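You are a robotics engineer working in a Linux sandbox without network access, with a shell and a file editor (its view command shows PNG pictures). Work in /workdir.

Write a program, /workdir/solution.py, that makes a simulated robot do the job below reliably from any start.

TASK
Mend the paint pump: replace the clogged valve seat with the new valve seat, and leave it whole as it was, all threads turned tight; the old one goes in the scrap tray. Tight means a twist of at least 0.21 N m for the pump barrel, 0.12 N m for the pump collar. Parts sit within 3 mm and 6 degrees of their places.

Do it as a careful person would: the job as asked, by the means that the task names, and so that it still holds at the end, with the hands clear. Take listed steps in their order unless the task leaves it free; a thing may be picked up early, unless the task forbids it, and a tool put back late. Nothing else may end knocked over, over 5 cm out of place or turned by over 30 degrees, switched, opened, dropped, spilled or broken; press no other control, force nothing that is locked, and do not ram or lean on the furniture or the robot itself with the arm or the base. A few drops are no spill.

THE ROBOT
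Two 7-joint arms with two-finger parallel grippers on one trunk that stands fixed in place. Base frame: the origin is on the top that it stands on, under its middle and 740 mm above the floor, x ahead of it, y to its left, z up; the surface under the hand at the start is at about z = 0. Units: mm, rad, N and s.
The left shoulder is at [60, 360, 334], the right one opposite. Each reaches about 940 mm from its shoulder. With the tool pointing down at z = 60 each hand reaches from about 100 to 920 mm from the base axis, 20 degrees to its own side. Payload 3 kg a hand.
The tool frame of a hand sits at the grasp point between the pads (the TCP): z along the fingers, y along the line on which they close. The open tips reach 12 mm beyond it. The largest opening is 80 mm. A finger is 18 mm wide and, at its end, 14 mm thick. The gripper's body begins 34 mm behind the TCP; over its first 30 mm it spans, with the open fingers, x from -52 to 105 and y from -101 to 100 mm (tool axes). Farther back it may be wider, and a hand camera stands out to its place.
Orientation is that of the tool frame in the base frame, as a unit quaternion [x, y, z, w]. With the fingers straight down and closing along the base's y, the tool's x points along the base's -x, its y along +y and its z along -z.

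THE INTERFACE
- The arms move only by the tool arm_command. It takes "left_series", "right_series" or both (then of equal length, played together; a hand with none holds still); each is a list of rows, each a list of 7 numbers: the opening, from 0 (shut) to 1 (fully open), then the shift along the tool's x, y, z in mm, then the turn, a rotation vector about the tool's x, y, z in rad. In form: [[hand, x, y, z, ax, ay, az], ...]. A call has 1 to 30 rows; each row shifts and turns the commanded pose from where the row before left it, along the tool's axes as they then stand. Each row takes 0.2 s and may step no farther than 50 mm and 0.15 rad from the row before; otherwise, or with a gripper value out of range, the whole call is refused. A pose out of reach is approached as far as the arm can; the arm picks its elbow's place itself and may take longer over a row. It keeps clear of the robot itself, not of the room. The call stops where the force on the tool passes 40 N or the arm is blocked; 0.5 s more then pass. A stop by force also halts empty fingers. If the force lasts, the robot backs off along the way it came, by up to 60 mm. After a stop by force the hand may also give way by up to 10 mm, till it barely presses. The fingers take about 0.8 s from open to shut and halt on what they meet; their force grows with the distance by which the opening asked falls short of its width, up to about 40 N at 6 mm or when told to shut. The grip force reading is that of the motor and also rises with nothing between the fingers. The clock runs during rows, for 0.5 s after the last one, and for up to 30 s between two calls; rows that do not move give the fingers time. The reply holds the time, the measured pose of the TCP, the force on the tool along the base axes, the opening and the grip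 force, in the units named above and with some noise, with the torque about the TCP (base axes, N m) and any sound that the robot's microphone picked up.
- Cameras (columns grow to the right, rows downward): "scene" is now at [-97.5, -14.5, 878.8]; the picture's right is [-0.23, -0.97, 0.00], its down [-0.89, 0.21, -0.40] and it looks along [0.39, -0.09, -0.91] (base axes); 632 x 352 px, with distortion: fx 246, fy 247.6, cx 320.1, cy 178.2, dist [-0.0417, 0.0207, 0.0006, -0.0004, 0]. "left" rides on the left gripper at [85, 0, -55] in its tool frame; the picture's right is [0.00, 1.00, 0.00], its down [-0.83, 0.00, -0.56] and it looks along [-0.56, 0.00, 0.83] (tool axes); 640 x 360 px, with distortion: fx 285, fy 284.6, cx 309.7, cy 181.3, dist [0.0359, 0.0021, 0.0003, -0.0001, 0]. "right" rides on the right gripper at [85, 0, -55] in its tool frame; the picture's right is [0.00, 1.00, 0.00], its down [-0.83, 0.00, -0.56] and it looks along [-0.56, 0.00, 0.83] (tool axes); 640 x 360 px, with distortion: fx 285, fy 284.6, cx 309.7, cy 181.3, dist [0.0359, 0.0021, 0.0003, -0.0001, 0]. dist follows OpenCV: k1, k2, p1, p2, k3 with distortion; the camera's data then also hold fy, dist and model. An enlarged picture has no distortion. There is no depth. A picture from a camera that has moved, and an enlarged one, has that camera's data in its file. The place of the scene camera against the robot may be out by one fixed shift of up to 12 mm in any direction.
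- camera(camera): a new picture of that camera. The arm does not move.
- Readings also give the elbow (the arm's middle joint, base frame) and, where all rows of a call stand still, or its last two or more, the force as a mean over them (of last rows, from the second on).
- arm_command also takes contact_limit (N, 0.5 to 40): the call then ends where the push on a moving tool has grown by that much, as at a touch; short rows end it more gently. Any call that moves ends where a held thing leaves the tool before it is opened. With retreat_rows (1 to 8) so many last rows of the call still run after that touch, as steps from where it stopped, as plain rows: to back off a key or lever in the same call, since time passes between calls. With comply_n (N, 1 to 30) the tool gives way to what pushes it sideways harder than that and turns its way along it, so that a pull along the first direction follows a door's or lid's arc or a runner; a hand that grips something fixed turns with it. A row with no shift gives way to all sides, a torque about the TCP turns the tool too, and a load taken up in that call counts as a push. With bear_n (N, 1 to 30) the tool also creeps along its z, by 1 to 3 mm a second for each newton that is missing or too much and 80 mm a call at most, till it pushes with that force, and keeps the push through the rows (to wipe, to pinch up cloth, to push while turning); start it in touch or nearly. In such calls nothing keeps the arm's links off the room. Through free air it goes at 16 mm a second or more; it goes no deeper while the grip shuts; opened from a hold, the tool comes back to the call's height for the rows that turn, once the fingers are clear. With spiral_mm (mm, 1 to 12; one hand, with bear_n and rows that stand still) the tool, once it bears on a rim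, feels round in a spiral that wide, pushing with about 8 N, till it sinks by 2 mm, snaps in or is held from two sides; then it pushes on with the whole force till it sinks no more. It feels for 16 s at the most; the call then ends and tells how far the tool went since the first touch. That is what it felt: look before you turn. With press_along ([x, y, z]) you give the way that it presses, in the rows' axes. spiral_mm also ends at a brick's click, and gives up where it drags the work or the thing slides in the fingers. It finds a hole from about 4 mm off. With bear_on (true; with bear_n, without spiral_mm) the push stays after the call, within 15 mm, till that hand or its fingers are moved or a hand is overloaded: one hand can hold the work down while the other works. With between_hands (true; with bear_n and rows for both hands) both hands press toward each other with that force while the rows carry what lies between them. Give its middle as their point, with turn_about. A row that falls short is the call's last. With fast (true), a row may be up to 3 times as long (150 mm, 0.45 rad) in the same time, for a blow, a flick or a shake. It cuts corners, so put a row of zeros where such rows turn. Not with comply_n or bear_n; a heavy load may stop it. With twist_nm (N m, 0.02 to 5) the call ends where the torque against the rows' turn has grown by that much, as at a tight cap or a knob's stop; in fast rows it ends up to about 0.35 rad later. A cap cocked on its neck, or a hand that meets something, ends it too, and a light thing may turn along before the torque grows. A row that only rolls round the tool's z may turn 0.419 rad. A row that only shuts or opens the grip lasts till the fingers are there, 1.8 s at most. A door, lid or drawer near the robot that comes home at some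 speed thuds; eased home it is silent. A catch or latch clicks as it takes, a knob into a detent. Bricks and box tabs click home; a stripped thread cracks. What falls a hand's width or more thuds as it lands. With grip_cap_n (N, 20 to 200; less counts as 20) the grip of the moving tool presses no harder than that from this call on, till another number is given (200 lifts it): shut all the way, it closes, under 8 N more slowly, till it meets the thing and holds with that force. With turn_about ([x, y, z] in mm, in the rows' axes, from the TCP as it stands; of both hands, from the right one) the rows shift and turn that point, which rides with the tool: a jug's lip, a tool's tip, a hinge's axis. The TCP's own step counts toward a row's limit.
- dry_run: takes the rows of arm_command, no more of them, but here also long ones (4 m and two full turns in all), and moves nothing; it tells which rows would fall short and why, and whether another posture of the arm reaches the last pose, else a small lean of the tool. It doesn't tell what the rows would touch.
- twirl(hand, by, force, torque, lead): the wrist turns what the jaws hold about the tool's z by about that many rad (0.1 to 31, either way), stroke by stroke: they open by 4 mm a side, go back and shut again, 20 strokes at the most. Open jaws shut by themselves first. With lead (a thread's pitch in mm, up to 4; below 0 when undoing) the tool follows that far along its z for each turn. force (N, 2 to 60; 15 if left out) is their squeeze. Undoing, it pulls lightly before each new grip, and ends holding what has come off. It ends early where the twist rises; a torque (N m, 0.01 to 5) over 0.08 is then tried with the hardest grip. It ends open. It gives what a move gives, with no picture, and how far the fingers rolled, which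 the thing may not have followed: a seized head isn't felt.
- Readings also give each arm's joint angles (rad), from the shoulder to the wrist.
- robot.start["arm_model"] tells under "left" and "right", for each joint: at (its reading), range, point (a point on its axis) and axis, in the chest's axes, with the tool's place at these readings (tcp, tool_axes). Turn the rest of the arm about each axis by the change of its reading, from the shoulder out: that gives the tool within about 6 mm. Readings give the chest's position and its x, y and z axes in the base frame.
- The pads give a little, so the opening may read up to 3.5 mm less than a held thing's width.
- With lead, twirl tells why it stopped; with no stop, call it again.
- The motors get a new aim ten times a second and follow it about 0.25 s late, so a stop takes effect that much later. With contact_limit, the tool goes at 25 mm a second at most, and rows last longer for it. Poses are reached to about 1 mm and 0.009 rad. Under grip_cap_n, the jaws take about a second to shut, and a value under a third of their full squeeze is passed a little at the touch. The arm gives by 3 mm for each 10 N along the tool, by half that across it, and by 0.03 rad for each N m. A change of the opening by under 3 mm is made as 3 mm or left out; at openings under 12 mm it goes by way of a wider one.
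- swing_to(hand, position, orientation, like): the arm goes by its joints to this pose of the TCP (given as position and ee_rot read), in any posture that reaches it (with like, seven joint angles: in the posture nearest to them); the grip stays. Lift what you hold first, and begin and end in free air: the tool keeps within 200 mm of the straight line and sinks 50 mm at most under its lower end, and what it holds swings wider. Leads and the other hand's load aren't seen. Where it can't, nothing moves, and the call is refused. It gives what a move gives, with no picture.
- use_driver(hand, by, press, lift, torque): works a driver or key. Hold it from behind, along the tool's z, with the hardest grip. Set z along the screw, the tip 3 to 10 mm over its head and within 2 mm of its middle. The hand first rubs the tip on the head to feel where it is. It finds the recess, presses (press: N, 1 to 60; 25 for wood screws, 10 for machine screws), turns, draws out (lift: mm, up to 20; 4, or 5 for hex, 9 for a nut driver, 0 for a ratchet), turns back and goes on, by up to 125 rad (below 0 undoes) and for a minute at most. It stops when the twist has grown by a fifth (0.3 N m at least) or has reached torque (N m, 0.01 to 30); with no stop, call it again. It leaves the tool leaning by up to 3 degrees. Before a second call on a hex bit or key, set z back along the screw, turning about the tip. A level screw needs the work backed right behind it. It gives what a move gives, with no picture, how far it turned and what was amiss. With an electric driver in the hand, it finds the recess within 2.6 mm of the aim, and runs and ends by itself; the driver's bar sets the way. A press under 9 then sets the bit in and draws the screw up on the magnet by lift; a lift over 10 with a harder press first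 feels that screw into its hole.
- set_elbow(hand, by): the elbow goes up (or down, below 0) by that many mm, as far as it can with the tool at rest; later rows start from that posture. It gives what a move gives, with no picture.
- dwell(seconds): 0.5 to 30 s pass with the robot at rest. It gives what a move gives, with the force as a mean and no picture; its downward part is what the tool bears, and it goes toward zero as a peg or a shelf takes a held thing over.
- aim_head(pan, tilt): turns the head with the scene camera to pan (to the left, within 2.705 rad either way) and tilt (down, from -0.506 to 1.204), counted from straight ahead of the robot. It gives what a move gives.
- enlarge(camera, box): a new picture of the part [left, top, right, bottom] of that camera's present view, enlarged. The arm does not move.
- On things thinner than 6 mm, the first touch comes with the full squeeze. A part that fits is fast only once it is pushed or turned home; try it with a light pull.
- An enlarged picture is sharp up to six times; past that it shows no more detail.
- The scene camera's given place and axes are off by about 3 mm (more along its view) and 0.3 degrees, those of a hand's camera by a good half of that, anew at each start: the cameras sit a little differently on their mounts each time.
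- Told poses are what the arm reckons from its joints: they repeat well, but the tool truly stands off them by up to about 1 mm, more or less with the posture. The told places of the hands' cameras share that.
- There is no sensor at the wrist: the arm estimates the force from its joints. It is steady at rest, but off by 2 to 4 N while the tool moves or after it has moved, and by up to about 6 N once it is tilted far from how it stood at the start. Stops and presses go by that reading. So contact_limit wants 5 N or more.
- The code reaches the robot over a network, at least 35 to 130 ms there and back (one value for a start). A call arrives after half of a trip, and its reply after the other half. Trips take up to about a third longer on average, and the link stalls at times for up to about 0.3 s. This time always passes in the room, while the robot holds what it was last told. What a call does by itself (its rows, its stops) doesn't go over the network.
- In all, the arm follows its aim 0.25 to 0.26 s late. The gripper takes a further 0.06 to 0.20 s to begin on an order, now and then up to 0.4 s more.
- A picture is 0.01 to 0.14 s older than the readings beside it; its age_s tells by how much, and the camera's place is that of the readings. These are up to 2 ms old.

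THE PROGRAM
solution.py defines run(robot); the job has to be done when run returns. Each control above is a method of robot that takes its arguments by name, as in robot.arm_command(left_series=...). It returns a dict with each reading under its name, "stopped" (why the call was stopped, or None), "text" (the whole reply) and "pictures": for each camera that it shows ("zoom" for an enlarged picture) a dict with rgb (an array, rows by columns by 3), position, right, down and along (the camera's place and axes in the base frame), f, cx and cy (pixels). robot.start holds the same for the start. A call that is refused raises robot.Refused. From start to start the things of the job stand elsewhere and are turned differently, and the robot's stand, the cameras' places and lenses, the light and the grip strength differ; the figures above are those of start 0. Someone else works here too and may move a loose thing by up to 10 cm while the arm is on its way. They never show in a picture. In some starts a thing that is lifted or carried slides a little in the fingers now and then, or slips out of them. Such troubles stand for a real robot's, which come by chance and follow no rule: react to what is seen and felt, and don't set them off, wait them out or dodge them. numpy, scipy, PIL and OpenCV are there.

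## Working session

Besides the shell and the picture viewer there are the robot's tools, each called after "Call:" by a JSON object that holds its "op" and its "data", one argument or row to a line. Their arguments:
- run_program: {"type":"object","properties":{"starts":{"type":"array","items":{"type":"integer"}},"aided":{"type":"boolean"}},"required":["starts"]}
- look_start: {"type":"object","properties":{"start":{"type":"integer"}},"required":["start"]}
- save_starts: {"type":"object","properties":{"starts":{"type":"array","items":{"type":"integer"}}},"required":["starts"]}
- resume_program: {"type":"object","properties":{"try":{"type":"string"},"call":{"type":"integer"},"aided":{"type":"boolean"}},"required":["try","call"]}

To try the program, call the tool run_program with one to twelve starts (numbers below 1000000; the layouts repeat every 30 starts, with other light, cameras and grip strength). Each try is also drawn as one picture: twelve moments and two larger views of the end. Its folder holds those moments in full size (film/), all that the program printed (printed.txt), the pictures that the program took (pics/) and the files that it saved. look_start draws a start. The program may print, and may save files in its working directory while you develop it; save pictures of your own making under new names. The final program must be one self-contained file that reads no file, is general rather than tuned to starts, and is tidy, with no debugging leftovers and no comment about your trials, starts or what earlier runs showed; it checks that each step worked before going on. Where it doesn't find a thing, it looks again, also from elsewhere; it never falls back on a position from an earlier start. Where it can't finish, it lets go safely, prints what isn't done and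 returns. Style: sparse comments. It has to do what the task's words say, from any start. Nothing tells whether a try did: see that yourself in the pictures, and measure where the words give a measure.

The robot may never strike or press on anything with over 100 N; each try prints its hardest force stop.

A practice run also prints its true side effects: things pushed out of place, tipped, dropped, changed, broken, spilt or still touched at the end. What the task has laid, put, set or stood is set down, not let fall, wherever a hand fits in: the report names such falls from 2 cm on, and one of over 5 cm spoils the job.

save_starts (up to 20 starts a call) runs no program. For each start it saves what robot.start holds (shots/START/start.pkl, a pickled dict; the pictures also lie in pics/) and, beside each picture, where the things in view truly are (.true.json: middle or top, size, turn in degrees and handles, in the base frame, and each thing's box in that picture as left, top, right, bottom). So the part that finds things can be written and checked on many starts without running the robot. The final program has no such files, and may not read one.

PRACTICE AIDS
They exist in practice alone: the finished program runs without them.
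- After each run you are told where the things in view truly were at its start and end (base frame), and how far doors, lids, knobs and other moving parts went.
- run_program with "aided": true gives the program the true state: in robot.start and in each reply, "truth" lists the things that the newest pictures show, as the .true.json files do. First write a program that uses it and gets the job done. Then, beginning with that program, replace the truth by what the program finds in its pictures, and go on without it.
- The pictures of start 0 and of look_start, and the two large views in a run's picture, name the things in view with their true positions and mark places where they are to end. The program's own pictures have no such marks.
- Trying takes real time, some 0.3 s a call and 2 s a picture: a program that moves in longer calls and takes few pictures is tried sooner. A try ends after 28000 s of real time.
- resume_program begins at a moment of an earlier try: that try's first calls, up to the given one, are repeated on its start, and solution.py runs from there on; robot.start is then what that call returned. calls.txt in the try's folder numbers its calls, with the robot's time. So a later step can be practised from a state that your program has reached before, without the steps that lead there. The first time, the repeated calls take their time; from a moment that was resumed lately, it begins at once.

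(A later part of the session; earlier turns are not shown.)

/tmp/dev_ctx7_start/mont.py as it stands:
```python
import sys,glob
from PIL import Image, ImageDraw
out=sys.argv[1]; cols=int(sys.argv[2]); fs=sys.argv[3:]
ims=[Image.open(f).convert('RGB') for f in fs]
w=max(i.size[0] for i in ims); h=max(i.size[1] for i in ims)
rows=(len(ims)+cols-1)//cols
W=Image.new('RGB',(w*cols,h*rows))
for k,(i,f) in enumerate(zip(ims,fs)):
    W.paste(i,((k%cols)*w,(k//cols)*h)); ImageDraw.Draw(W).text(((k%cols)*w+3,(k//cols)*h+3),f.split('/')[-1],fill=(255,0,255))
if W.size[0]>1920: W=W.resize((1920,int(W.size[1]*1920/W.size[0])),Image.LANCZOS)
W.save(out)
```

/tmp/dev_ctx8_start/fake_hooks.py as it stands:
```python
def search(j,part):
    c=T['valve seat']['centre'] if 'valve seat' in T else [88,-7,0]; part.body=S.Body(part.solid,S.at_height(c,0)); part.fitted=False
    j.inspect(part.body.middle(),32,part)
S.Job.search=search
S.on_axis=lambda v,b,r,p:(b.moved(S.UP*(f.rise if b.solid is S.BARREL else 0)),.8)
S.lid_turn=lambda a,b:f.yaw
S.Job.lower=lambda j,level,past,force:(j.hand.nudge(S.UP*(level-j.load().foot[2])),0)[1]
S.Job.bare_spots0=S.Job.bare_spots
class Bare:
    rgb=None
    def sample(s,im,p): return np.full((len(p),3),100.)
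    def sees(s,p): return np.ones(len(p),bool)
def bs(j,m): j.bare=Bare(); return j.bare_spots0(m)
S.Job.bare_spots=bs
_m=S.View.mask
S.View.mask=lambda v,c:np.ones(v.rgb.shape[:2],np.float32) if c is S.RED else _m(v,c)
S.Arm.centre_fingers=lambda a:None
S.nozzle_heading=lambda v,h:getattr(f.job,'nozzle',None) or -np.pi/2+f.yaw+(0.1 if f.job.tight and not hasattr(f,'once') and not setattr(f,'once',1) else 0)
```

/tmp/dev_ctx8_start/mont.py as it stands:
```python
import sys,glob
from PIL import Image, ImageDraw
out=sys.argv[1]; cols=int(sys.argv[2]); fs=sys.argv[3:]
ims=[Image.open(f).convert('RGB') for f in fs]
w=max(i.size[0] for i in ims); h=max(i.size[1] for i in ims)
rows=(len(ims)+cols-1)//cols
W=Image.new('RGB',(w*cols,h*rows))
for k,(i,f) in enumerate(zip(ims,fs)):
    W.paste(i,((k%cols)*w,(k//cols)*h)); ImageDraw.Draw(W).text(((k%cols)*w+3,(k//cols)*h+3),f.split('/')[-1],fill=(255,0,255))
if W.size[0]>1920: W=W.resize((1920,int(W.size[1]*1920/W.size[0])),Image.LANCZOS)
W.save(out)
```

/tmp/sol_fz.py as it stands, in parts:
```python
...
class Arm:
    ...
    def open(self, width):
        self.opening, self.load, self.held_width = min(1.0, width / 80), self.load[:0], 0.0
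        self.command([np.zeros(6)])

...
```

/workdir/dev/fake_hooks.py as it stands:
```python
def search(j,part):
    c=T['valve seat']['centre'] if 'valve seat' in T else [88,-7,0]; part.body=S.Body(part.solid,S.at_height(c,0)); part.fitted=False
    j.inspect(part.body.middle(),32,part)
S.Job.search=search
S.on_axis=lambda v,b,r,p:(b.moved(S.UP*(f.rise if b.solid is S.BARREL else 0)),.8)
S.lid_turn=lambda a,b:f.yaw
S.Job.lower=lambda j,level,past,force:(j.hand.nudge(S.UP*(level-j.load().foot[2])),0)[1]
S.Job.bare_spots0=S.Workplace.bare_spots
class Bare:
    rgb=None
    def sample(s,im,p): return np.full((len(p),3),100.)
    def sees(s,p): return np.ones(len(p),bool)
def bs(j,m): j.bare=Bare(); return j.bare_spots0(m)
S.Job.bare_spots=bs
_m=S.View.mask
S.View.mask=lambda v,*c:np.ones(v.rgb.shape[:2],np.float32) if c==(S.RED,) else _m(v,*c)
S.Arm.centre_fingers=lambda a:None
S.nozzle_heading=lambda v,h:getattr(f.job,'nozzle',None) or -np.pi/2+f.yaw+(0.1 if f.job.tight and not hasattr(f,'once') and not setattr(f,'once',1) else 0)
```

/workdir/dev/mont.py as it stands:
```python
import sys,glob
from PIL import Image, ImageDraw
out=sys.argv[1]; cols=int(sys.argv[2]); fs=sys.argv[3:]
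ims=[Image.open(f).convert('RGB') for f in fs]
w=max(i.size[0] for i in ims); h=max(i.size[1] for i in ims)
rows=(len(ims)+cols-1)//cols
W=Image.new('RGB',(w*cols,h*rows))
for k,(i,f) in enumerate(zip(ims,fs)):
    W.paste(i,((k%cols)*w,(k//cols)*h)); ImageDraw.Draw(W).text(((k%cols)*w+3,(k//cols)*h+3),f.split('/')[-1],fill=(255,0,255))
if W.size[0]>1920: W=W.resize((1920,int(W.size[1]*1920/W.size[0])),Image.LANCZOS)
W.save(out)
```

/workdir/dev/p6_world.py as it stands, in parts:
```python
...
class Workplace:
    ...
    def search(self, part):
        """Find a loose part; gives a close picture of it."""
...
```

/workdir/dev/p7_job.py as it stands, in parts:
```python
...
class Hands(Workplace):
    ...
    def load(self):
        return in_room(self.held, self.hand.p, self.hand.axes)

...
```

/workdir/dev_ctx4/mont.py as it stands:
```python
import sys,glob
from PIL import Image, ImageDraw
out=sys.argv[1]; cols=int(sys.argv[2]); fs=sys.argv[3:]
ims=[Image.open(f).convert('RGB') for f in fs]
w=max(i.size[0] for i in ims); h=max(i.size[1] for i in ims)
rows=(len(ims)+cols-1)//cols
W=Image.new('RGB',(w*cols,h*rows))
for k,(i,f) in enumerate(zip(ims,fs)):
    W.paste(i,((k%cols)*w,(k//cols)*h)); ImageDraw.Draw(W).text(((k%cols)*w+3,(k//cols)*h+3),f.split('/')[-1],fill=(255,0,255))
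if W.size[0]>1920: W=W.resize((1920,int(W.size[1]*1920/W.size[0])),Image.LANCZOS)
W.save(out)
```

View /tmp/m1.png

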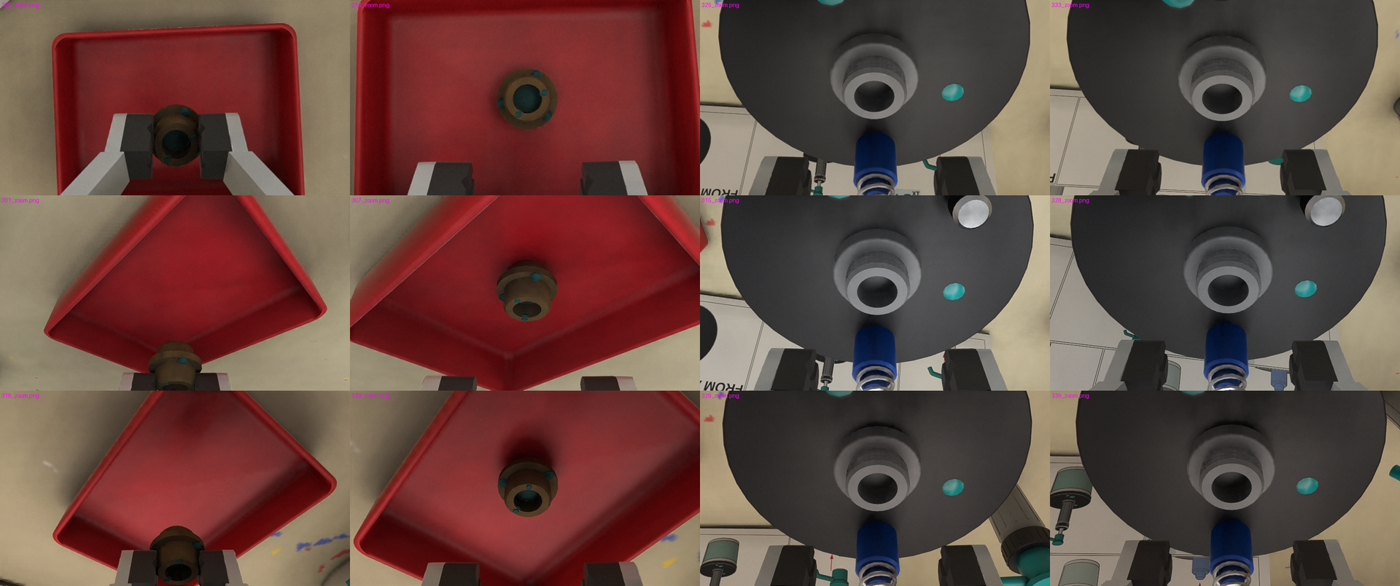

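View /tmp/m2.png

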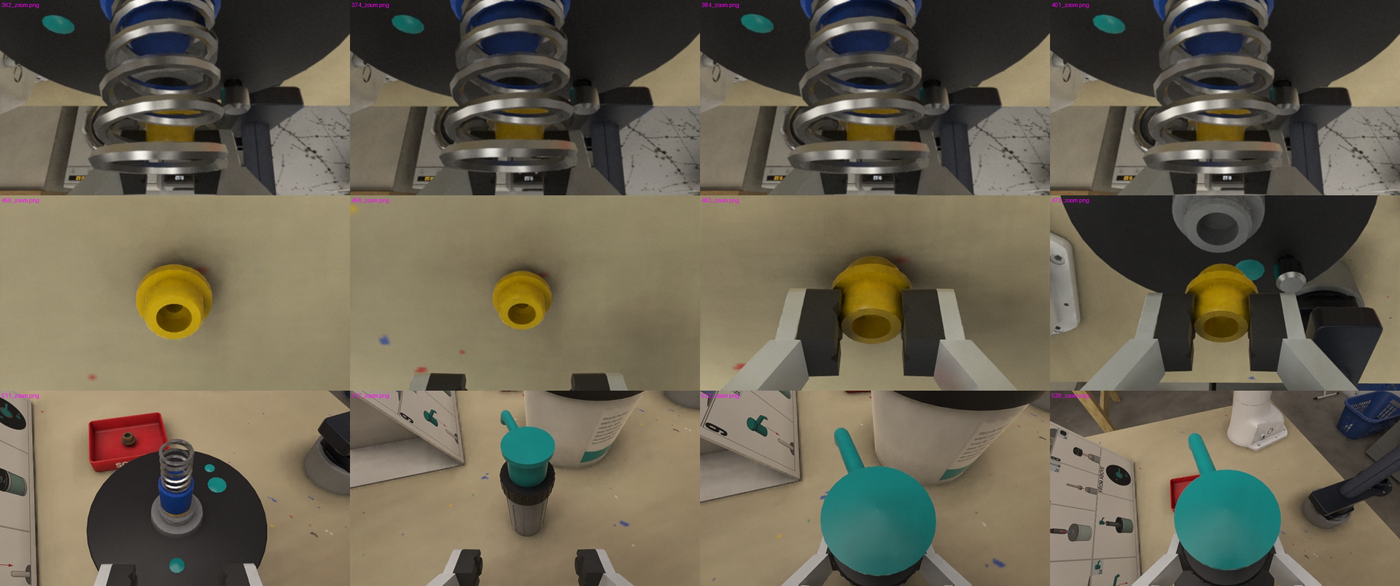

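```bash
cd /workdir && sed -n 255,302p runs/045_start24/calls.txt | awk '{printf "%s:%s:%s ",$1,$2,substr($4,1,3)}'; echo; for f in $(ls runs/045_start24/pics/*.json | sed -n 38,52p); do echo -n "$(basename $f) "; python3 -c "
import json,sys,numpy as np
d=json.load(open('$f')); print({k:(np.round(v,2).tolist() if k in('position','along') else v) for k,v in d.items() if k in('position','along','time_s','camera','f')})"; done; python3 dev/mont.py /tmp/m1.png 4 $(ls runs/045_start24/pics/*.png | sed -n 38,53p) && python3 -c "
from PIL import Image
i=Image.open('/tmp/m1.png'); i.resize((1400,int(i.size[1]*1400/i.size[0]))).save('/tmp/m1.png')"
```

```text
255:436.1:arm 256:437.2:dwe 257:438.4:arm 258:439.6:dwe 259:439.7:enl 260:441.0:arm 261:442.2:arm 262:442.5:dry 263:446.9:arm 264:448.1:dwe 265:448.2:enl 266:448.5:enl 267:450.3:arm 268:453.0:arm 269:454.2:arm 270:455.2:arm 271:456.8:arm 272:457.9:dwe 273:458.0:enl 274:468.5:dry 275:475.3:arm 276:477.5:arm 277:478.6:dwe 278:478.9:dry 279:485.6:arm 280:487.0:arm 281:488.1:dwe 282:489.3:arm 283:490.4:dwe 284:490.6:enl 285:493.3:arm 286:494.4:dwe 287:495.6:arm 288:500.1:arm 289:501.1:arm 290:502.7:arm 291:503.8:dwe 292:503.9:enl 293:506.1:dwe 294:510.2:arm 295:513.0:arm 296:513.2:dry 297:519.8:arm 298:521.5:arm 299:522.6:dwe 300:523.7:aim 301:523.8:cam 302:523.9:enl 
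257_zoom.json {'position': [166.0, 151.8, 263.6], 'along': [0.56, 0.0, -0.83], 'f': 578.9}
271_zoom.json {'position': [166.0, 153.1, 223.0], 'along': [0.56, -0.0, -0.83], 'f': 606.1}
277_zoom.json {'position': [111.3, 151.8, 237.5], 'along': [0.56, 0.0, -0.83], 'f': 544.3}
293_zoom.json {'position': [272.2, 186.8, 299.2], 'along': [0.0, 0.0, -1.0], 'f': 664.2}
298_zoom.json {'position': [273.4, 186.2, 256.7], 'along': [0.0, 0.0, -1.0], 'f': 663.6}
304_zoom.json {'position': [90.5, -185.4, 165.6], 'along': [-0.01, -0.0, -1.0], 'f': 598.2}
305_zoom.json {'position': [90.5, -185.3, 165.5], 'along': [-0.01, -0.0, -1.0], 'f': 484.5}
313_zoom.json {'position': [126.8, -176.9, 160.4], 'along': [-0.11, -0.02, -0.99], 'f': 652.4}
325_zoom.json {'position': [168.3, 152.1, 248.4], 'along': [0.56, 0.0, -0.83], 'f': 533.8}
333_zoom.json {'position': [188.3, 175.7, 245.1], 'along': [0.56, -0.0, -0.83], 'f': 526.1}
343_scene.json {'position': [-91.3, -0.0, 882.6], 'along': [0.46, -0.0, -0.89], 'f': 233.1}
344_zoom.json {'position': [-91.3, -0.0, 882.6], 'along': [0.46, -0.0, -0.89], 'f': 350.6}
345_zoom.json {'position': [-91.3, -0.0, 882.6], 'along': [0.46, -0.0, -0.89], 'f': 1159.5}
346_zoom.json {'position': [-91.3, -0.0, 882.6], 'along': [0.46, -0.0, -0.89], 'f': 350.6}
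347_zoom.json {'position': [-91.3, -0.0, 882.6], 'along': [0.46, -0.0, -0.89], 'f': 350.6}
```

View /tmp/m1.png

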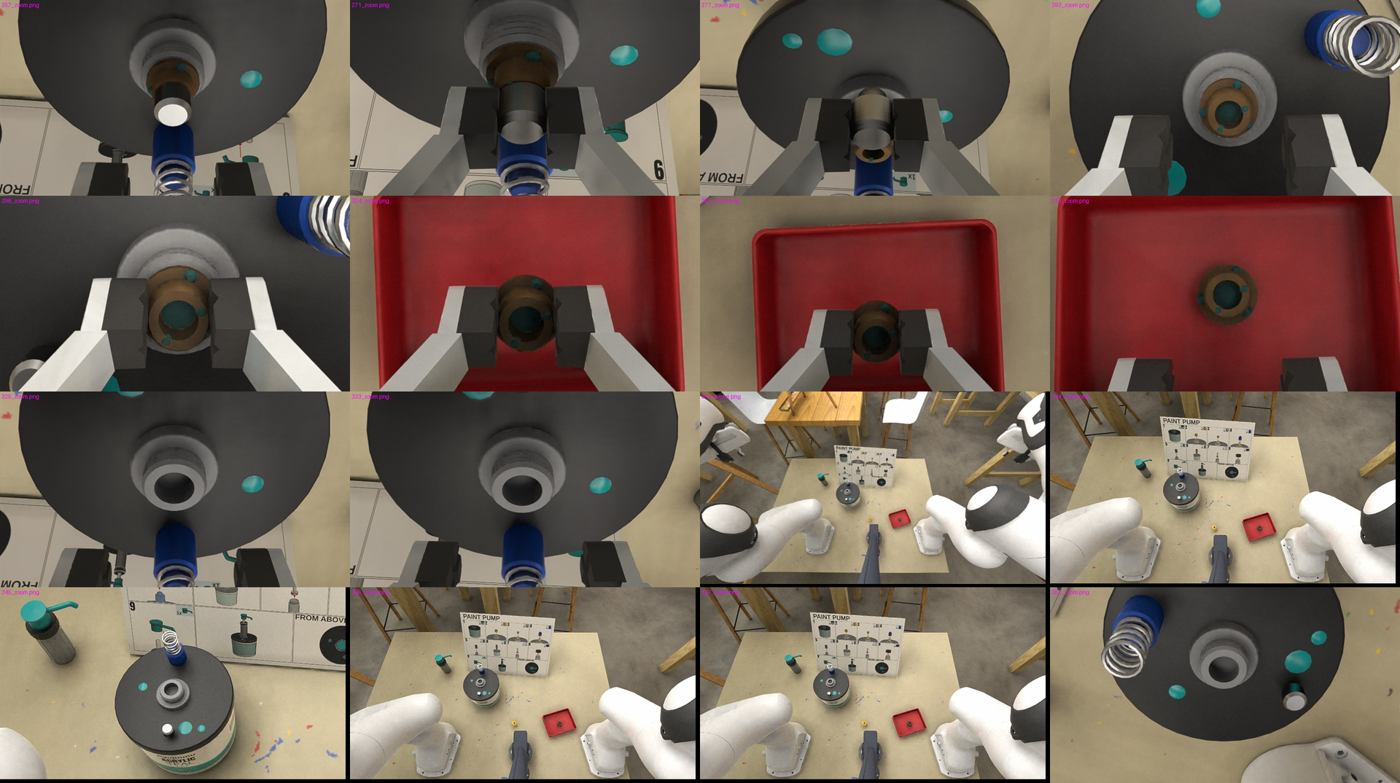

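```bash
cd /workdir && python3 dev/mont.py /tmp/m1.png 6 $(ls runs/045_start23/pics/*.png | sed -n 46,81p) && python3 -c "
from PIL import Image
i=Image.open('/tmp/m1.png'); i.resize((1700,int(i.size[1]*1700/i.size[0]))).save('/tmp/m1.png')"; for f in $(ls runs/045_start23/pics/*.json | sed -n '46,57p;64,72p'); do echo -n "$(basename $f) "; python3 -c "
import json,sys,numpy as np
d=json.load(open('$f')); print(*[np.round(d[k],2).tolist() for k in('position','along')])"; done
```

```text
311_zoom.json [180.7, -136.6, 78.9] [0.0, 0.86, -0.5]
316_zoom.json [182.3, -117.8, 39.0] [-0.0, 0.87, -0.5]
323_zoom.json [297.4, 100.5, 210.9] [-0.86, -0.0, -0.5]
326_zoom.json [299.0, 98.1, 185.6] [-0.88, 0.01, -0.48]
334_zoom.json [298.2, 98.2, 186.0] [-0.88, -0.0, -0.48]
342_zoom.json [298.5, 97.6, 185.4] [-0.88, -0.0, -0.48]
353_zoom.json [298.1, 97.6, 185.2] [-0.88, -0.0, -0.48]
362_zoom.json [297.4, 96.7, 185.2] [-0.88, 0.0, -0.48]
374_zoom.json [297.8, 96.8, 185.7] [-0.88, 0.0, -0.48]
384_zoom.json [296.9, 97.2, 185.1] [-0.88, -0.0, -0.48]
401_zoom.json [297.2, 98.1, 185.2] [-0.88, -0.0, -0.48]
415_scene.json [-91.6, -0.0, 882.3] [0.45, -0.0, -0.89]
443_zoom.json [-91.6, -0.0, 882.3] [0.45, -0.0, -0.89]
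444_zoom.json [-91.6, -0.0, 882.3] [0.45, -0.0, -0.89]
450_zoom.json [512.1, -329.3, 160.6] [-0.56, 0.0, -0.83]
456_zoom.json [494.0, -330.1, 120.2] [-0.56, 0.0, -0.83]
463_zoom.json [493.9, -330.2, 77.7] [-0.56, -0.0, -0.83]
473_zoom.json [285.0, 97.3, 251.4] [-0.56, 0.01, -0.83]
483_scene.json [-91.6, -0.0, 882.3] [0.45, -0.0, -0.89]
484_zoom.json [-91.6, -0.0, 882.3] [0.45, -0.0, -0.89]
485_zoom.json [-91.6, -0.0, 882.3] [0.45, -0.0, -0.89]
```

View /tmp/m1.png

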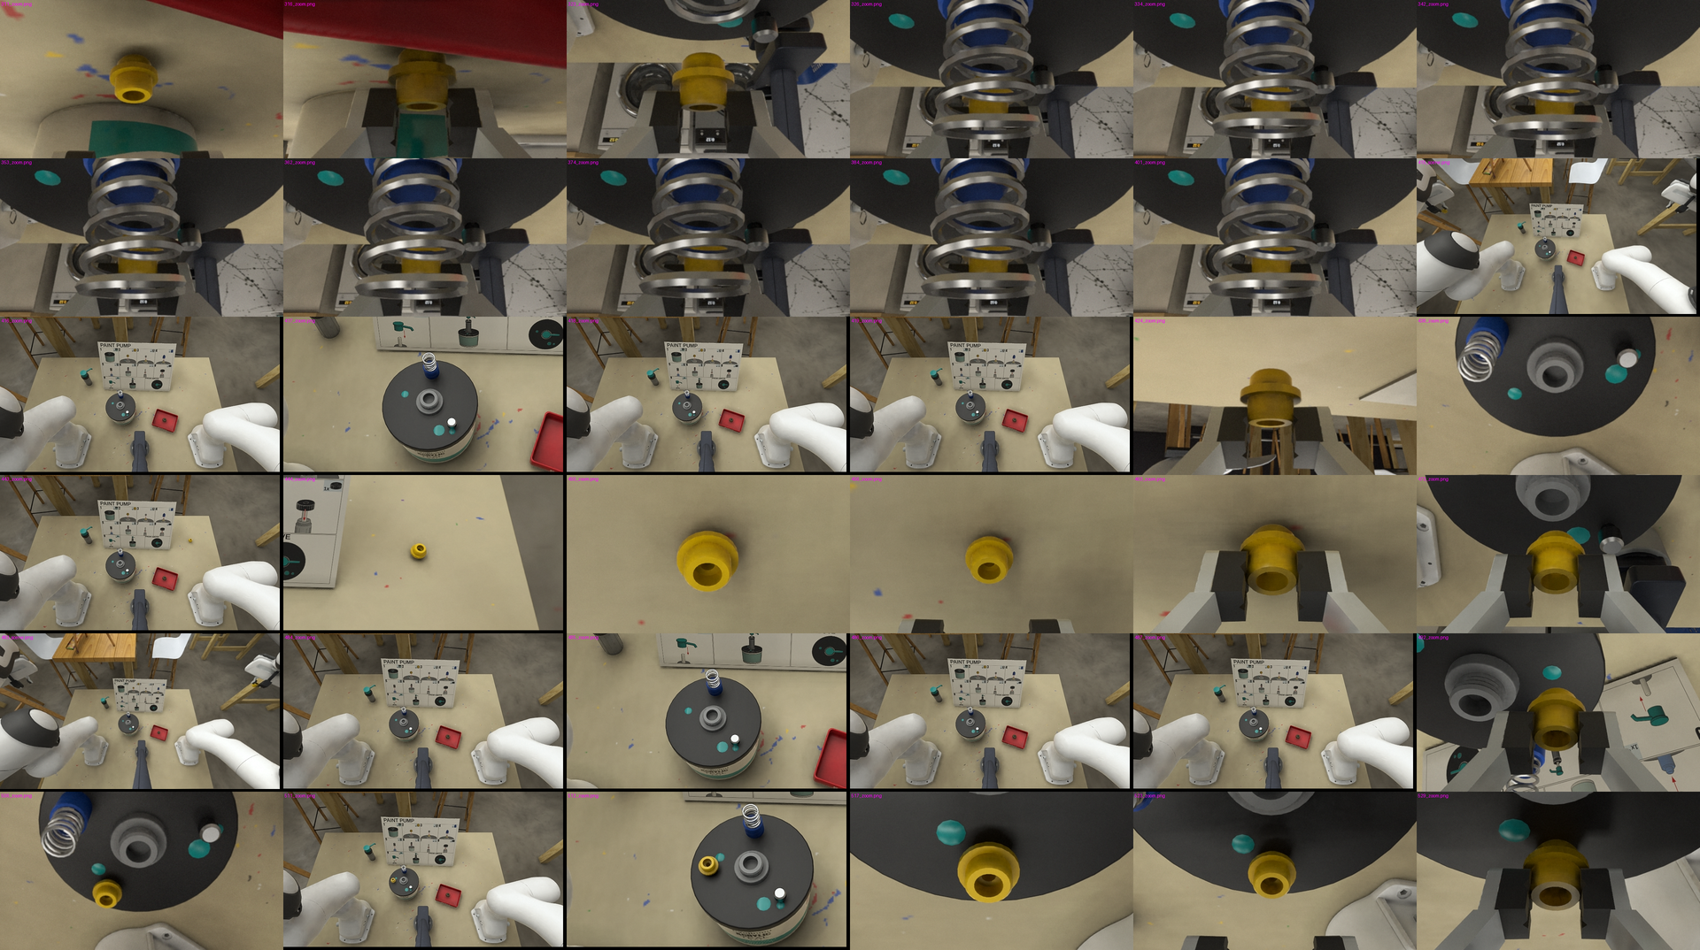

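```bash
cd /workdir && sed -n 60,272p dev/p4_arm.py; sed -n 425,440p runs/045_start23/calls.txt | tr '\n' ';'
```

```text
            lines.append(axes @ line)
            axes = axes @ turn(line * angle)
            shift = pivots[-1] - axes @ pivot
        return axes @ self.tcp + shift, axes @ self.tool, np.array(pivots), np.array(lines)

    def solve(self, pose, seed=None, margin=0.1):
        """Joint angles for a pose, with the elbow up, or None."""
        middle, half = self.limits.mean(1), np.ptp(self.limits, axis=1) / 2
        if seed is None:
            sense, out = np.sign(self.lines[0][2]), bearing(pose[:3] - self.base)
            seed = [sense * out, 0.2, 0, 2.3, 0, 0.7, wrap(sense * (out - pose[3]) - middle[6]) + middle[6]]
        q, goal = np.array(seed, float), tool_down(*pose[3:])
        for _ in range(25):
            p, axes, pivots, lines = self.chain(q)
            miss = np.r_[(pose[:3] - p) / 300, turn_vector(goal @ axes.T)]
            if norm(miss) < 2e-3:
                return q if (np.abs(q - middle) < half - margin).all() and q[3] > 0.9 else None
            slope = np.vstack([np.cross(lines, p - pivots).T / 300, lines.T])
            ease = -0.1 * ((q - middle) / half) ** 5 - 0.3 * q * (np.arange(7) == 2)
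            step = ease + slope.T @ np.linalg.solve(slope @ slope.T + 1e-4 * np.eye(6), miss - slope @ ease)
            q += step * min(1, 0.5 / np.abs(step).max())
        return None

    def links(self, joints):
        """The wrist and the forearm."""
        p, axes, pivots, lines = self.chain(joints)
        flange = np.array([(0, 0, -130), (-50, 0, -140), (0, 0, -170), (0, 0, -212)]) @ axes.T + p
        wrist = pivots[5] + np.outer([0, 80, -55], lines[5])
        forearm = np.linspace(pivots[5], pivots[3], 6)[1:-1]
        return Balls(np.vstack([flange, wrist, forearm]), np.array([52, 45, 52, 52, 60, 53, 52, 68, 68, 68, 68]))

    def bulk(self, joints):
        """The whole arm, as the other one has to keep clear of it."""
        (p, axes, pivots, _), links = self.chain(joints), self.links(joints)
        hand = np.array([(0, -60, -50), (0, 60, -50), (70, 0, -65), (0, 0, -10)]) @ axes.T + p
        return Balls(np.vstack([links.centres, hand, pivots[1:4]]), np.r_[links.radii, 70, 70, 55, 45, 140, 110, 110])

    def hull(self, width):
        return np.vstack([HAND, *(f.skin(12) for f in fingers(width))])

    def gap(self, pose, joints, hull, obstacles):
        links = self.links(joints)
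        points = np.vstack([hull @ tool_down(*pose[3:]).T + pose[:3], links.centres])
        radii = np.r_[np.zeros(len(hull)), links.radii]
        return min((o.gap(points) - radii).min() for o in obstacles)

    def room(self, poses, hull, obstacles, margin=0.15, joints=None):
        """Least clearance over poses that follow one another; very low if one is out of reach."""
        least = np.inf
        for pose in poses:
            joints = self.solve(pose, joints, margin)
            if joints is None:
                return -1000.0
            least = min(least, self.gap(pose, joints, hull, obstacles))
            if least < 0:
                break
        return least

    def sweep(self, a, b):
        """Poses from a to b, swinging round the arm's base."""
        ends = np.array([[norm((p[:3] - self.base)[:2]), bearing(p[:3] - self.base), *p[2:]] for p in (a, b)])
        change = np.abs(ends[1] - ends[0])
        length = norm(change[:3] * [1, ends[:, 0].max(), 1])
        count = int(np.ceil(max(length / 35, norm(change[3:]) / 0.13, 1e-9)))
        return [pose_at(self.base + r * toward(angle) + UP * z, side, tilt)
                for r, angle, z, side, tilt in np.linspace(*ends, count + 1)[1:]]

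    def detours(self, start, goal):
        yield [start, goal]
        for z in range(int(max(start[2], goal[2])) + 20, 470, 45):
            yield [start, *(shifted(p, UP * (z - p[2])) for p in (start, goal)), goal]
        chance = np.random.default_rng(0)
        for _ in range(200):
            ups = [p + np.r_[max(340 - p[2], 0) * chance.uniform() * np.r_[chance.normal(0, 0.35, 2), 1],
                             chance.normal(0, 0.25), -p[4] * chance.uniform()] for p in (start, goal)]
            out = np.mean([bearing(p[:3] - self.base) for p in ups]) + chance.normal(0, 0.4)
            hub = self.base + toward(out) * chance.uniform(330, 600) + UP * chance.uniform(300, 480)
            yield [start, ups[0], pose_at(hub, (start[3] + goal[3]) / 2), ups[1], goal]

    def routes(self, goal, obstacles):
        end = self.solve(goal)
        if end is None:
            return
        hull, start = np.vstack([self.hull(self.width), self.load]), self.pose
        ends = [(p, min(self.gap(p, q, hull, obstacles), 7) - 2) for p, q in ((start, self.joints), (goal, end))]
        sense = np.sign(self.lines[0][2])
        side = start[3] + sense * (end[0] - self.joints[0] - end[6] + self.joints[6])
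        side += wrap(goal[3] - side)
        ways_round = [side] + [s for s in (side - TAU, side + TAU) if abs(s - start[3]) < 5.5]
        for stops in chain(*zip(*(self.detours(start, pose_at(goal, s, goal[4])) for s in ways_round))):
            path, joints = [p for a, b in zip(stops, stops[1:]) for p in self.sweep(a, b)], self.joints
            for pose in path:
                joints = self.solve(pose, joints, margin=0.03)
                need = min(15, *(gap + 0.1 * norm((pose - p)[:2]) for p, gap in ends))
                if joints is None or self.gap(pose, joints, hull, obstacles) < need:
                    break
            else:
                yield path

    def can_follow(self, path):
        p, axes, rows = self.p, self.axes, []
        for pose in path[::-1 - len(path) // 30][::-1]:
            ahead = tool_down(*pose[3:])
            rows.append([self.opening, *map(float, np.r_[(pose[:3] - p) @ axes, turn_vector(axes.T @ ahead)])])
            p, axes = pose[:3], ahead
        text = self.robot.dry_run(**{self.name + '_series': rows})['text']
        if 'fall short' in text: LOG('DRY', path[-1], text[:200])  # debug
        return 'fall short' not in text

    def command(self, rows, **options):
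        series = [[self.opening, *map(float, row)] for row in rows]
        reply = self.read(self.robot.arm_command(**{self.name + '_series': series}, **options))
        LOG.step(self, reply, len(rows), options)  # debug
        self.calm = False
        self.check_grip()
        return reply

    def pause(self):
        if not self.calm:
            self.read(self.robot.dwell(seconds=0.5))
            self.calm = True
            self.check_grip()

    def check_grip(self):
        if self.width < self.held_width - 3:
            self.held_width = 0.0
            raise Failed(f'the {self.held_name} slipped from the {self.name} hand')

    def move(self, *poses, step=40.0, **options):
        """Go through the poses in straight lines; True if the arm was stopped on the way."""
        ahead = [(pose[:3] - axes @ self.offset, axes) for pose in poses for axes in [tool_down(*pose[3:])]]
        for _ in range(len(ahead) + 20):
            p, axes, rows = self.p - self.axes @ self.offset, self.axes, []
            while ahead and len(rows) < 30:
                shift, spin = ahead[0][0] - p, turn_vector(axes.T @ ahead[0][1])
                count = np.ceil(max(norm(shift) / step, norm(spin) / 0.145, 1e-9) - 1e-6)
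                if count <= 1:
                    count, ahead = 1, ahead[1:]
                rows.append(np.r_[shift @ axes, spin] / count)
                p, axes = p + shift / count, axes @ turn(spin / count)
            if self.command(rows, **options)['stopped']:
                return True
            if not ahead:
                break
        return False

    def go(self, *poses, step=40.0):
        if self.move(*poses, step=step) or norm(self.p - poses[-1][:3]) > 12:
            raise Failed(f'the {self.name} arm was held up')

    def nudge(self, shift, step=4.0, **options):
        """Shift the tool without turning it; True if it was stopped on the way."""
        count = int(np.clip(np.ceil(norm(shift) / step), 1, 30))
        return bool(self.command([np.r_[shift @ self.axes / count, 0, 0, 0]] * count, **options)['stopped'])

    def settle(self, pose, within=0.4, point=np.zeros(3)):
        """Bring a point of the tool to where the pose has it."""
        axes = tool_down(*pose[3:])
        for k in range(6):
            self.pause()
            miss = pose[:3] - self.p + (axes - self.axes) @ point
            if norm(miss) > 4 or norm(turn_vector(self.axes.T @ axes)) > 0.013 + 0.002 * k:
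                self.go(pose, step=15)
            elif norm(miss * [1, 1, 0.5]) > within + 0.04 * k:
                self.nudge(0.75 * miss)
            else:
                break

    def travel(self, goal, obstacles):
        """False, with no move, if there is no clear way."""
        path = next(filter(self.can_follow, islice(self.routes(goal, obstacles), 8)), None)
        if path:
            self.go(*path)
            self.settle(goal, 2.5)
        return bool(path)

    def swing_to_rest(self):
        turned = Rotation.from_matrix(tool_down(*self.rest[3:])).as_quat()
        self.read(self.robot.swing_to(hand=self.name, position=self.rest[:3].tolist(), orientation=turned.tolist(),
                                      like=self.rest_joints.tolist()))
        LOG('   tuck', self.name, self.joints, self.p)  # debug

    def open(self, width):
        self.opening, self.load, self.held_width = min(1.0, width / 80), self.load[:0], 0.0
        self.command([np.zeros(6)])

    def shut(self):
        self.opening = 0.0
        self.command([np.zeros(6)])
        return self.width

    def look(self, point, radius):
        """An enlarged picture round a point."""
        self.pause()
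        view = self.camera.enlarge((point - self.p) @ self.axes + self.offset, radius)
        view.blockers = fingers(self.width - 2, self.p, self.axes)
        return view

    def centre_fingers(self):
        """Put the tool's point on the plane about which the open fingers look alike."""
        view = self.look(self.p + 5 * self.axes[:, 2], 45)
        y, z = np.meshgrid(np.arange(3, 17, 0.2) + self.width / 2, np.arange(-2.0, 11))
        face, light = np.dstack([np.full_like(y, 9), y, z]), view.soft.mean(2)

        def symmetry(shift):
            a, b = (np.diff(view.sample(light, self.p + (face * [1, k, 1] + shift) @ self.axes.T)) for k in (1, -1))
            return (a * b).sum() / (norm(a) * norm(b) + 1e-9)

        shift = max(grid((0, 1), (-3, 3, 0.05), (0, 1)), key=symmetry)
        LOG('fingers', self.name, shift[1], symmetry(shift))  # debug
        if symmetry(shift) > 0.6:
            self.offset, self.p = self.offset + shift, self.p + self.axes @ shift

425 647.0 s arm_command;426 648.1 s dwell;427 649.1 s arm_command;428 650.1 s dwell;429 650.2 s enlarge;430 651.2 s arm_command;431 653.2 s dwell;432 655.8 s arm_command;433 656.0 s dry_run;434 662.6 s arm_command;435 663.3 s arm_command;436 664.4 s dwell;437 665.5 s aim_head;438 665.5 s camera;439 665.6 s enlarge;440 665.8 s enlarge;
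```

```bash
cd /workdir && cp solution.py dev/final_045.py && cat > solution.py <<'E'
def run(robot):
    print(robot.start['stopped']); print(robot.start['text'][:900])
E
grep -n "def hides" -A14 dev/p2_shape.py dev/p1_geo.py | head -60
```

```text
dev/p2_shape.py:23:    def hides(self, points, eye):
dev/p2_shape.py-24-        rays = eye - points
dev/p2_shape.py-25-        far = np.linalg.norm(rays, axis=1)[:, None]
dev/p2_shape.py-26-        rays = rays / far
dev/p2_shape.py-27-        span = np.hypot(self.radius, self.height / 2)
dev/p2_shape.py-28-        middle = ((UP * self.height / 2 - points) * rays).sum(1)[:, None]
dev/p2_shape.py-29-        first, last = np.clip(middle - span, 0.6, far), np.clip(middle + span, 0.6, far)
dev/p2_shape.py-30-        p = points[:, None] + rays[:, None] * (first + np.linspace(0, 1, 44) ** 1.6 * (last - first))[..., None]
dev/p2_shape.py-31-        rows = np.clip((p[..., 2] + 0.5) * self.GRAIN + 0.5, 0, self.body.shape[0] - 1).astype(int)
dev/p2_shape.py-32-        cols = np.minimum(np.hypot(p[..., 0], p[..., 1]) * self.GRAIN + 0.5, self.body.shape[1] - 1)
dev/p2_shape.py-33-        return self.body[rows, cols.astype(int)].any(1)
dev/p2_shape.py-34-
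dev/p2_shape.py-35-    def outline(self, eye):
dev/p2_shape.py-36-        """Points and directions of the rims and flanks that show from `eye`, in the shape's axes."""
dev/p2_shape.py-37-        lines = [self.rims]
--
dev/p2_shape.py:95:    def hides(self, points, eye):
dev/p2_shape.py-96-        return self.solid.hides((points - self.foot) @ self.axes, (eye - self.foot) @ self.axes)
dev/p2_shape.py-97-
dev/p2_shape.py-98-    def gap(self, points):
dev/p2_shape.py-99-        p = (points - self.foot) @ self.axes
dev/p2_shape.py-100-        r, z = np.hypot(p[:, 0], p[:, 1]), p[:, 2]
dev/p2_shape.py-101-        return np.min([beyond(np.c_[r - q[:, 0].max(), np.maximum(z - q[:, 1].max(), q[:, 1].min() - z)])
dev/p2_shape.py-102-                       for q in self.solid.profiles], 0)
dev/p2_shape.py-103-
dev/p2_shape.py-104-
dev/p2_shape.py-105-def resting(solid, pivot, point, tilt, heading, roll):
dev/p2_shape.py-106-    """A body that lies on `point` with the height `pivot` of its axis over it, its top tilted toward `heading`."""
dev/p2_shape.py-107-    axes = turn(UP * heading) @ turn([0, tilt, 0]) @ turn(UP * roll)
dev/p2_shape.py-108-    lowest = (np.vstack(solid.profiles) @ [-np.sin(tilt), np.cos(tilt)]).min()
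dev/p2_shape.py-109-    return Body(solid, at_height(point - axes[:, 2] * pivot, point[2] - lowest), axes)
--
dev/p2_shape.py:121:    def hides(self, points, eye):
dev/p2_shape.py-122-        start, rays = (points - self.middle) @ self.axes, (eye - points) @ self.axes + 1e-9
dev/p2_shape.py-123-        a, b = (-self.half - start) / rays, (self.half - start) / rays
dev/p2_shape.py-124-        return np.maximum(np.minimum(a, b).max(1), 0) < np.minimum(np.maximum(a, b).min(1), 1)
dev/p2_shape.py-125-
dev/p2_shape.py-126-    def skin(self, step):
dev/p2_shape.py-127-        lines = [np.linspace(-1, 1, int(np.ceil(2 * h / step)) + 1) for h in self.half]
dev/p2_shape.py-128-        grid = np.stack(np.meshgrid(*lines), -1).reshape(-1, 3)
dev/p2_shape.py-129-        return self.middle + grid[np.abs(grid).max(1) == 1] * self.half @ self.axes.T
dev/p2_shape.py-130-
dev/p2_shape.py-131-
dev/p2_shape.py-132-class Balls:
dev/p2_shape.py-133-    def __init__(self, centres, radii):
dev/p2_shape.py-134-        self.centres, self.radii = centres, radii
dev/p2_shape.py-135-
```

Call:
{"op": "resume_program", "data": {
  "try": "045_start23",
  "call": 430
}}

```text
start 23: the program ran to its end; ended at 651 s after 0 calls; force stops 0; side effects: pump valve is still touched; picture: runs/046_start23/film.png
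truly, at the start (base frame, mm): valve seat middle [183.0, -18.0, 10.0], turned -99.0 degrees; pump barrel middle [200.0, 100.0, 178.0], turned -90.0 degrees; pump collar middle [200.0, 100.0, 222.0], turned -90.0 degrees; pump head middle [200.0, 79.0, 270.0], turned -90.0 degrees; pump scrap top [153.0, -145.0, 4.0], turned -110.0 degrees; leaflet middle [449.0, 15.0, 133.0], turned -92.0 degrees; easel back leg middle [803.0, 301.0, 553.0], turned to -0.0 degrees (shut 0.0, open 30.0); table easel middle [816.0, 448.0, 605.0], turned 175.0 degrees
truly, at the end (base frame, mm): valve seat middle [200.0, 97.0, 183.0], turned -173.0 degrees; steel poppet middle [161.0, 62.0, 133.0], turned -88.0 degrees; poppet cage middle [254.0, 99.0, 142.0], turned -90.0 degrees; spring middle [254.0, 99.0, 166.0], turned -89.0 degrees; pump barrel middle [407.0, 329.0, 46.0], turned 15.0 degrees; pump collar middle [407.0, 329.0, 90.0], turned 15.0 degrees; pump head middle [421.0, 314.0, 112.0], turned -48.0 degrees; clogged valve seat middle [155.0, -143.0, 14.0], turned 108.0 degrees; pump scrap top [153.0, -145.0, 4.0], turned -110.0 degrees; paint tub middle [200.0, 100.0, 72.0], turned -90.0 degrees; leaflet middle [449.0, 15.0, 133.0], turned -92.0 degrees; scrap tray middle [153.0, -145.0, 14.0], turned -110.0 degrees
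truly, parts that move: easel back leg turns from 0 (shut) to 30 (open) degrees: -0 at the start, -0 to -0 on the way, -0 at the end
None
time_s: 651.2
left_position: [299.6, 630.0, 450.6]
left_ee_rot: [-0.382, 0.924, -0.001, -0.002]
left_force: [-1.2, 0.3, -1.0]
left_ft_torque: [-0.11, -0.14, 0.02]
left_grip_width: 31.5
left_gripper_force: 0.1
left_joint angles: [-0.524, -0.649, -0.244, 2.356, -0.147, 1.426, 0.087]
left_elbow: [-60.0, 314.1, 634.0]
right_position: [200.1, 97.2, 197.1]
right_ee_rot: [1.0, -0.001, 0.001, -0.003]
right_force: [-0.8, -0.2, -1.1]
right_ft_torque: [-0.08, 0.06, -0.02]
right_grip_width: 17.6
right_gripper_force: 44.0
right_joint angles: [2.855, -0.342, -1.597, 2.435, -0.51, 0.759, -1.501]
right_elbow: [187.1, -311.0, 630.9]
right hand out of reach, approached as far as the arm can: row 1 (row 1: joint 1 at its end (1 is at the shoulder); short by 8.0 mm and 0.0 rad)
right joints allow a turn about the tool's z of: [4.538, -2.269]
chest position: [-0.1, 0.1, 334.1]
chest axes: [[1.0, 0.0, 0.0], [
```

```bash
cd /workdir && cp dev/final_045.py solution.py && cat dev/p0_log.py | cut -c1-260 && grep -h " \. [lr] n=" runs/044_start185/log.txt | sed -n 100,103p; grep -h "TROUBLE\|DRY" runs/04[34]_*/log.txt | cut -c1-170; sed -n 1,50p dev/p4_arm.py
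```

```text
import pickle, time
np.set_printoptions(precision=2, suppress=True, linewidth=200)
class Log:
    def __init__(s): s.shots=[]; s.tag=''; s.T={}; s.t=0; s.job=None
    def __call__(s,*a):
        with open('log.txt','a') as f: print(f'{s.t:6.1f}',*a,file=f)
    def note(s,r):
        s.t=r.get('time_s',s.t)
        for o in r.get('truth') or []: s.T[o['name']]=o
    def step(s,a,r,n,opt):
        s.note(r)
        extra=[l[:140] for l in r['text'].split('\n') if not l.startswith(('left_','right_','chest','head pan','time_s','left joints','right joints'))]
        s(f"    . {a.name[0]} n={n} p={a.p.round(1)} s={np.degrees(a.pose[3:]).round(1)} w={a.width} f={a.force} tz={a.torque[2]} q3={a.joints[2]:.2f}",opt or '',extra or '')
    def shot(s,cam,r):
        s.note(r); p=dict(r['pictures']['zoom']); p['png']=cv2.imencode('.jpg',p.pop('rgb'),[1,97])[1]
        d=dict(tag=s.tag,cam=cam,pic=p,truth=r.get('truth'),t=s.t,read={k:v for k,v in r.items() if k.startswith(cam)})
        s.shots.append(1)
        with open('shots.pkl','ab') as f: pickle.dump(d,f)
        s(f'    shot {len(s.shots)-1} {cam} {s.tag}')
    def truth(s,*names):
        return [(n,s.T[n]['centre'],s.T[n].get('yaw'),s.T[n].get('tilt')) for n in names if n in s.T and 'centre' in s.T[n]]
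    def part(s,p):
        return s.truth({'old seat':'clogged valve seat','new seat':'valve seat','barrel':'pump barrel'}.get(p.name) or {'poppet':'steel poppet','cage':'poppet cage'}.get(p.name,p.name))
    def where(s):
        import traceback,sys
        return [f'{f.name}:{f.lineno}' for f in traceback.extract_tb(sys.exc_info()[2])][1:]
LOG=Log()


 362.6     . l n=28 p=[312.9  63.3 143.3] s=[60.1 -0.9] w=14.2 f=[0.3 0.7 2. ] tz=-0.01 q3=0.81 {'contact_limit': 5} ["stopped in row 12 (left hand): the force on the tool changed by as much as was asked; the commanded pose now lies on the row's line, as far "]
 363.8     . l n=1 p=[312.9  63.3 143.2] s=[60.1 -0.9] w=28.3 f=[0.7 0.6 1.2] tz=-0.01 q3=0.81  
 365.2     . l n=4 p=[312.2  62.3 183.2] s=[60.1 -0.9] w=28.3 f=[ 0.2 -0.9 -0.6] tz=-0.05 q3=0.75  
 366.9     . l n=2 p=[351.8 102.1 202.7] s=[60.   0.3] w=28.3 f=[-0.4 -0.3  0.1] tz=0.04 q3=0.63  
 494.6 TROUBLE the new seat slipped from the left hand ['mend:2101', 'insert:1704', 'go:709', 'move:702', 'command:676', 'check_grip:688']
 398.0 TROUBLE the old seat slipped from the left hand ['mend:2098', 'scrap:1683', 'fetch:1673', 'take:1483', 'lift:1505', 'nudge:715', 'command:676', 'check_grip:688']
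 448.0 TROUBLE the new seat slipped from the left hand ['mend:2101', 'insert:1704', 'go:709', 'move:702', 'command:676', 'check_grip:688']
HAND = np.vstack([Slab([(-24, 24), (-101, 101), (-100, -34)]).skin(16),
                  Slab([(-52, -28), (-16, 16), (-87, -46)]).skin(14),
                  Slab([(-11, 11), (-22, 22), (-15, 15)], np.array([93, 0, -69]), turn([0, -0.6, 0])).skin(14),
                  Slab([(28, 82), (-12, 12), (-97, -75)]).skin(20)])


def fingers(width, origin=np.zeros(3), axes=LEVEL):
    return [Slab([x, sorted(side * (width / 2 + np.array(y))), z], origin, axes) for side in (1, -1)
            for x, y, z in (((-9, 9), (0, 14), (-12, 12)), ((-10, 10), (4, 28), (-34, -12)))]


def pose_at(p, side, tilt=0.0):
    return np.array([*p[:3], side, tilt], float)


def shifted(pose, shift):
    return pose_at(pose[:3] + shift, *pose[3:])


def backed(pose, distance):
    return shifted(pose, -distance * tool_down(*pose[3:])[:, 2])


class Arm:
    """One arm. A pose is the tool's place, the side its hand leans to, and its tilt."""

    def __init__(self, robot, name):
        self.robot, self.name = robot, name
        model, chest = robot.start['arm_model'][name], np.array(robot.start['chest position'])
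        self.zero, self.limits = np.array(model['at']), np.array(model['range'])
        self.pivots, self.lines = np.array(model['point']) + chest, [unit(a) for a in model['axis']]
        self.tcp, self.tool = np.array(model['tcp']) + chest, np.array(model['tool_axes']).T
        self.base = at_height(self.pivots[0], 0)
        outward = np.sign(self.base[1])
        self.rest = pose_at(self.base + [240, 270 * outward, 450], outward * np.pi / 4)
        self.rest_joints = self.solve(self.rest)
        self.at_rest = self.bulk(self.rest_joints)
        self.opening, self.load, self.held_width, self.held_name = 1.0, np.zeros((0, 3)), 0.0, ''
        self.calm, self.offset = True, np.zeros(3)
        self.read(robot.start)
        self.camera = Camera(robot, name)
        self.camera.take_frame(self.p, self.axes)

    def read(self, reply):
        def get(key):
            return np.array(reply[f'{self.name}_{key}'], float)
        self.axes = Rotation.from_quat(get('ee_rot')).as_matrix()
        self.p = get('position') + self.axes @ self.offset
        self.joints, self.width = get('joint angles'), float(get('grip_width'))
        self.force = get('force')
```

```bash
cd /workdir && python3 - <<'E'
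import re,glob,numpy as np
for d in sorted(glob.glob('runs/04[34]_*')):
    q={'l':[], 'r':[]}
    for l in open(d+'/log.txt'):
        m=re.search(r' \. ([lr]) n=.*q3=(-?[\d.]+)',l)
        if m: q[m[1]].append(float(m[2]))
    print(d[-12:],{k:(min(v),max(v),int((np.abs(v)>1.2).sum())) for k,v in q.items()}, 'short',sum('out of reach' in l for l in open(d+'/log.txt')))
E
grep -n "q3\|joints\[2\]\|def arm_command\|def set_elbow\|def swing_to\|def dry_run" dev/fake.py | head
```

```text
043_start130 {'l': (-0.47, 0.83, 0), 'r': (-0.5, 0.87, 0)} short 0
043_start131 {'l': (-0.38, 0.92, 0), 'r': (-0.36, 0.72, 0)} short 0
043_start132 {'l': (-0.37, 0.66, 0), 'r': (-0.45, 1.66, 1)} short 0
043_start133 {'l': (-2.15, 1.6, 99), 'r': (-0.5, 0.56, 0)} short 0
043_start134 {'l': (-0.37, 0.63, 0), 'r': (-0.71, 0.98, 0)} short 0
043_start135 {'l': (-2.12, 0.79, 13), 'r': (-0.4, 0.59, 0)} short 0
043_start136 {'l': (-0.41, 2.24, 29), 'r': (-0.41, 0.88, 0)} short 0
043_start137 {'l': (-0.46, 0.64, 0), 'r': (-0.43, 0.99, 0)} short 0
043_start138 {'l': (-0.37, 1.08, 0), 'r': (-0.51, 0.87, 0)} short 0
043_start139 {'l': (-1.06, 0.89, 0), 'r': (-0.51, 0.57, 0)} short 0
043_start152 {'l': (-0.42, 0.64, 0), 'r': (-0.53, 0.74, 0)} short 0
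043_start154 {'l': (-0.37, 1.06, 0), 'r': (-0.51, 0.9, 0)} short 0
044_start180 {'l': (-0.88, 0.81, 0), 'r': (-0.45, 0.76, 0)} short 0
044_start181 {'l': (-0.52, 1.6, 43), 'r': (-0.42, 0.63, 0)} short 0
044_start183 {'l': (-0.32, 0.8, 0), 'r': (-0.49, 0.56, 0)} short 0
044_start185 {'l': (-0.41, 0.81, 0), 'r': (-0.43, 0.56, 0)} short 0
044_start186 {'l': (-0.36, 0.64, 0), 'r': (-0.48, 1.12, 0)} short 0
044_start187 {'l': (-0.77, 0.78, 0), 'r': (-0.49, 0.65, 0)} short 0
044_start188 {'l': (-2.08, 0.82, 14), 'r': (-0.36, 0.95, 0)} short 0
044_start189 {'l': (-0.54, 0.8, 0), 'r': (-0.37, 1.22, 1)} short 0
11:    def arm_command(s,**kw):
37:    def dry_run(s,**kw): assert all(len(v)<=30 for v in kw.values()); return dict(text='every row is in reach')
38:    def swing_to(s,hand,position,orientation,like): s.r[hand+'_joint angles']=like; s.A[hand].read(s.r); return dict(s.r)
```

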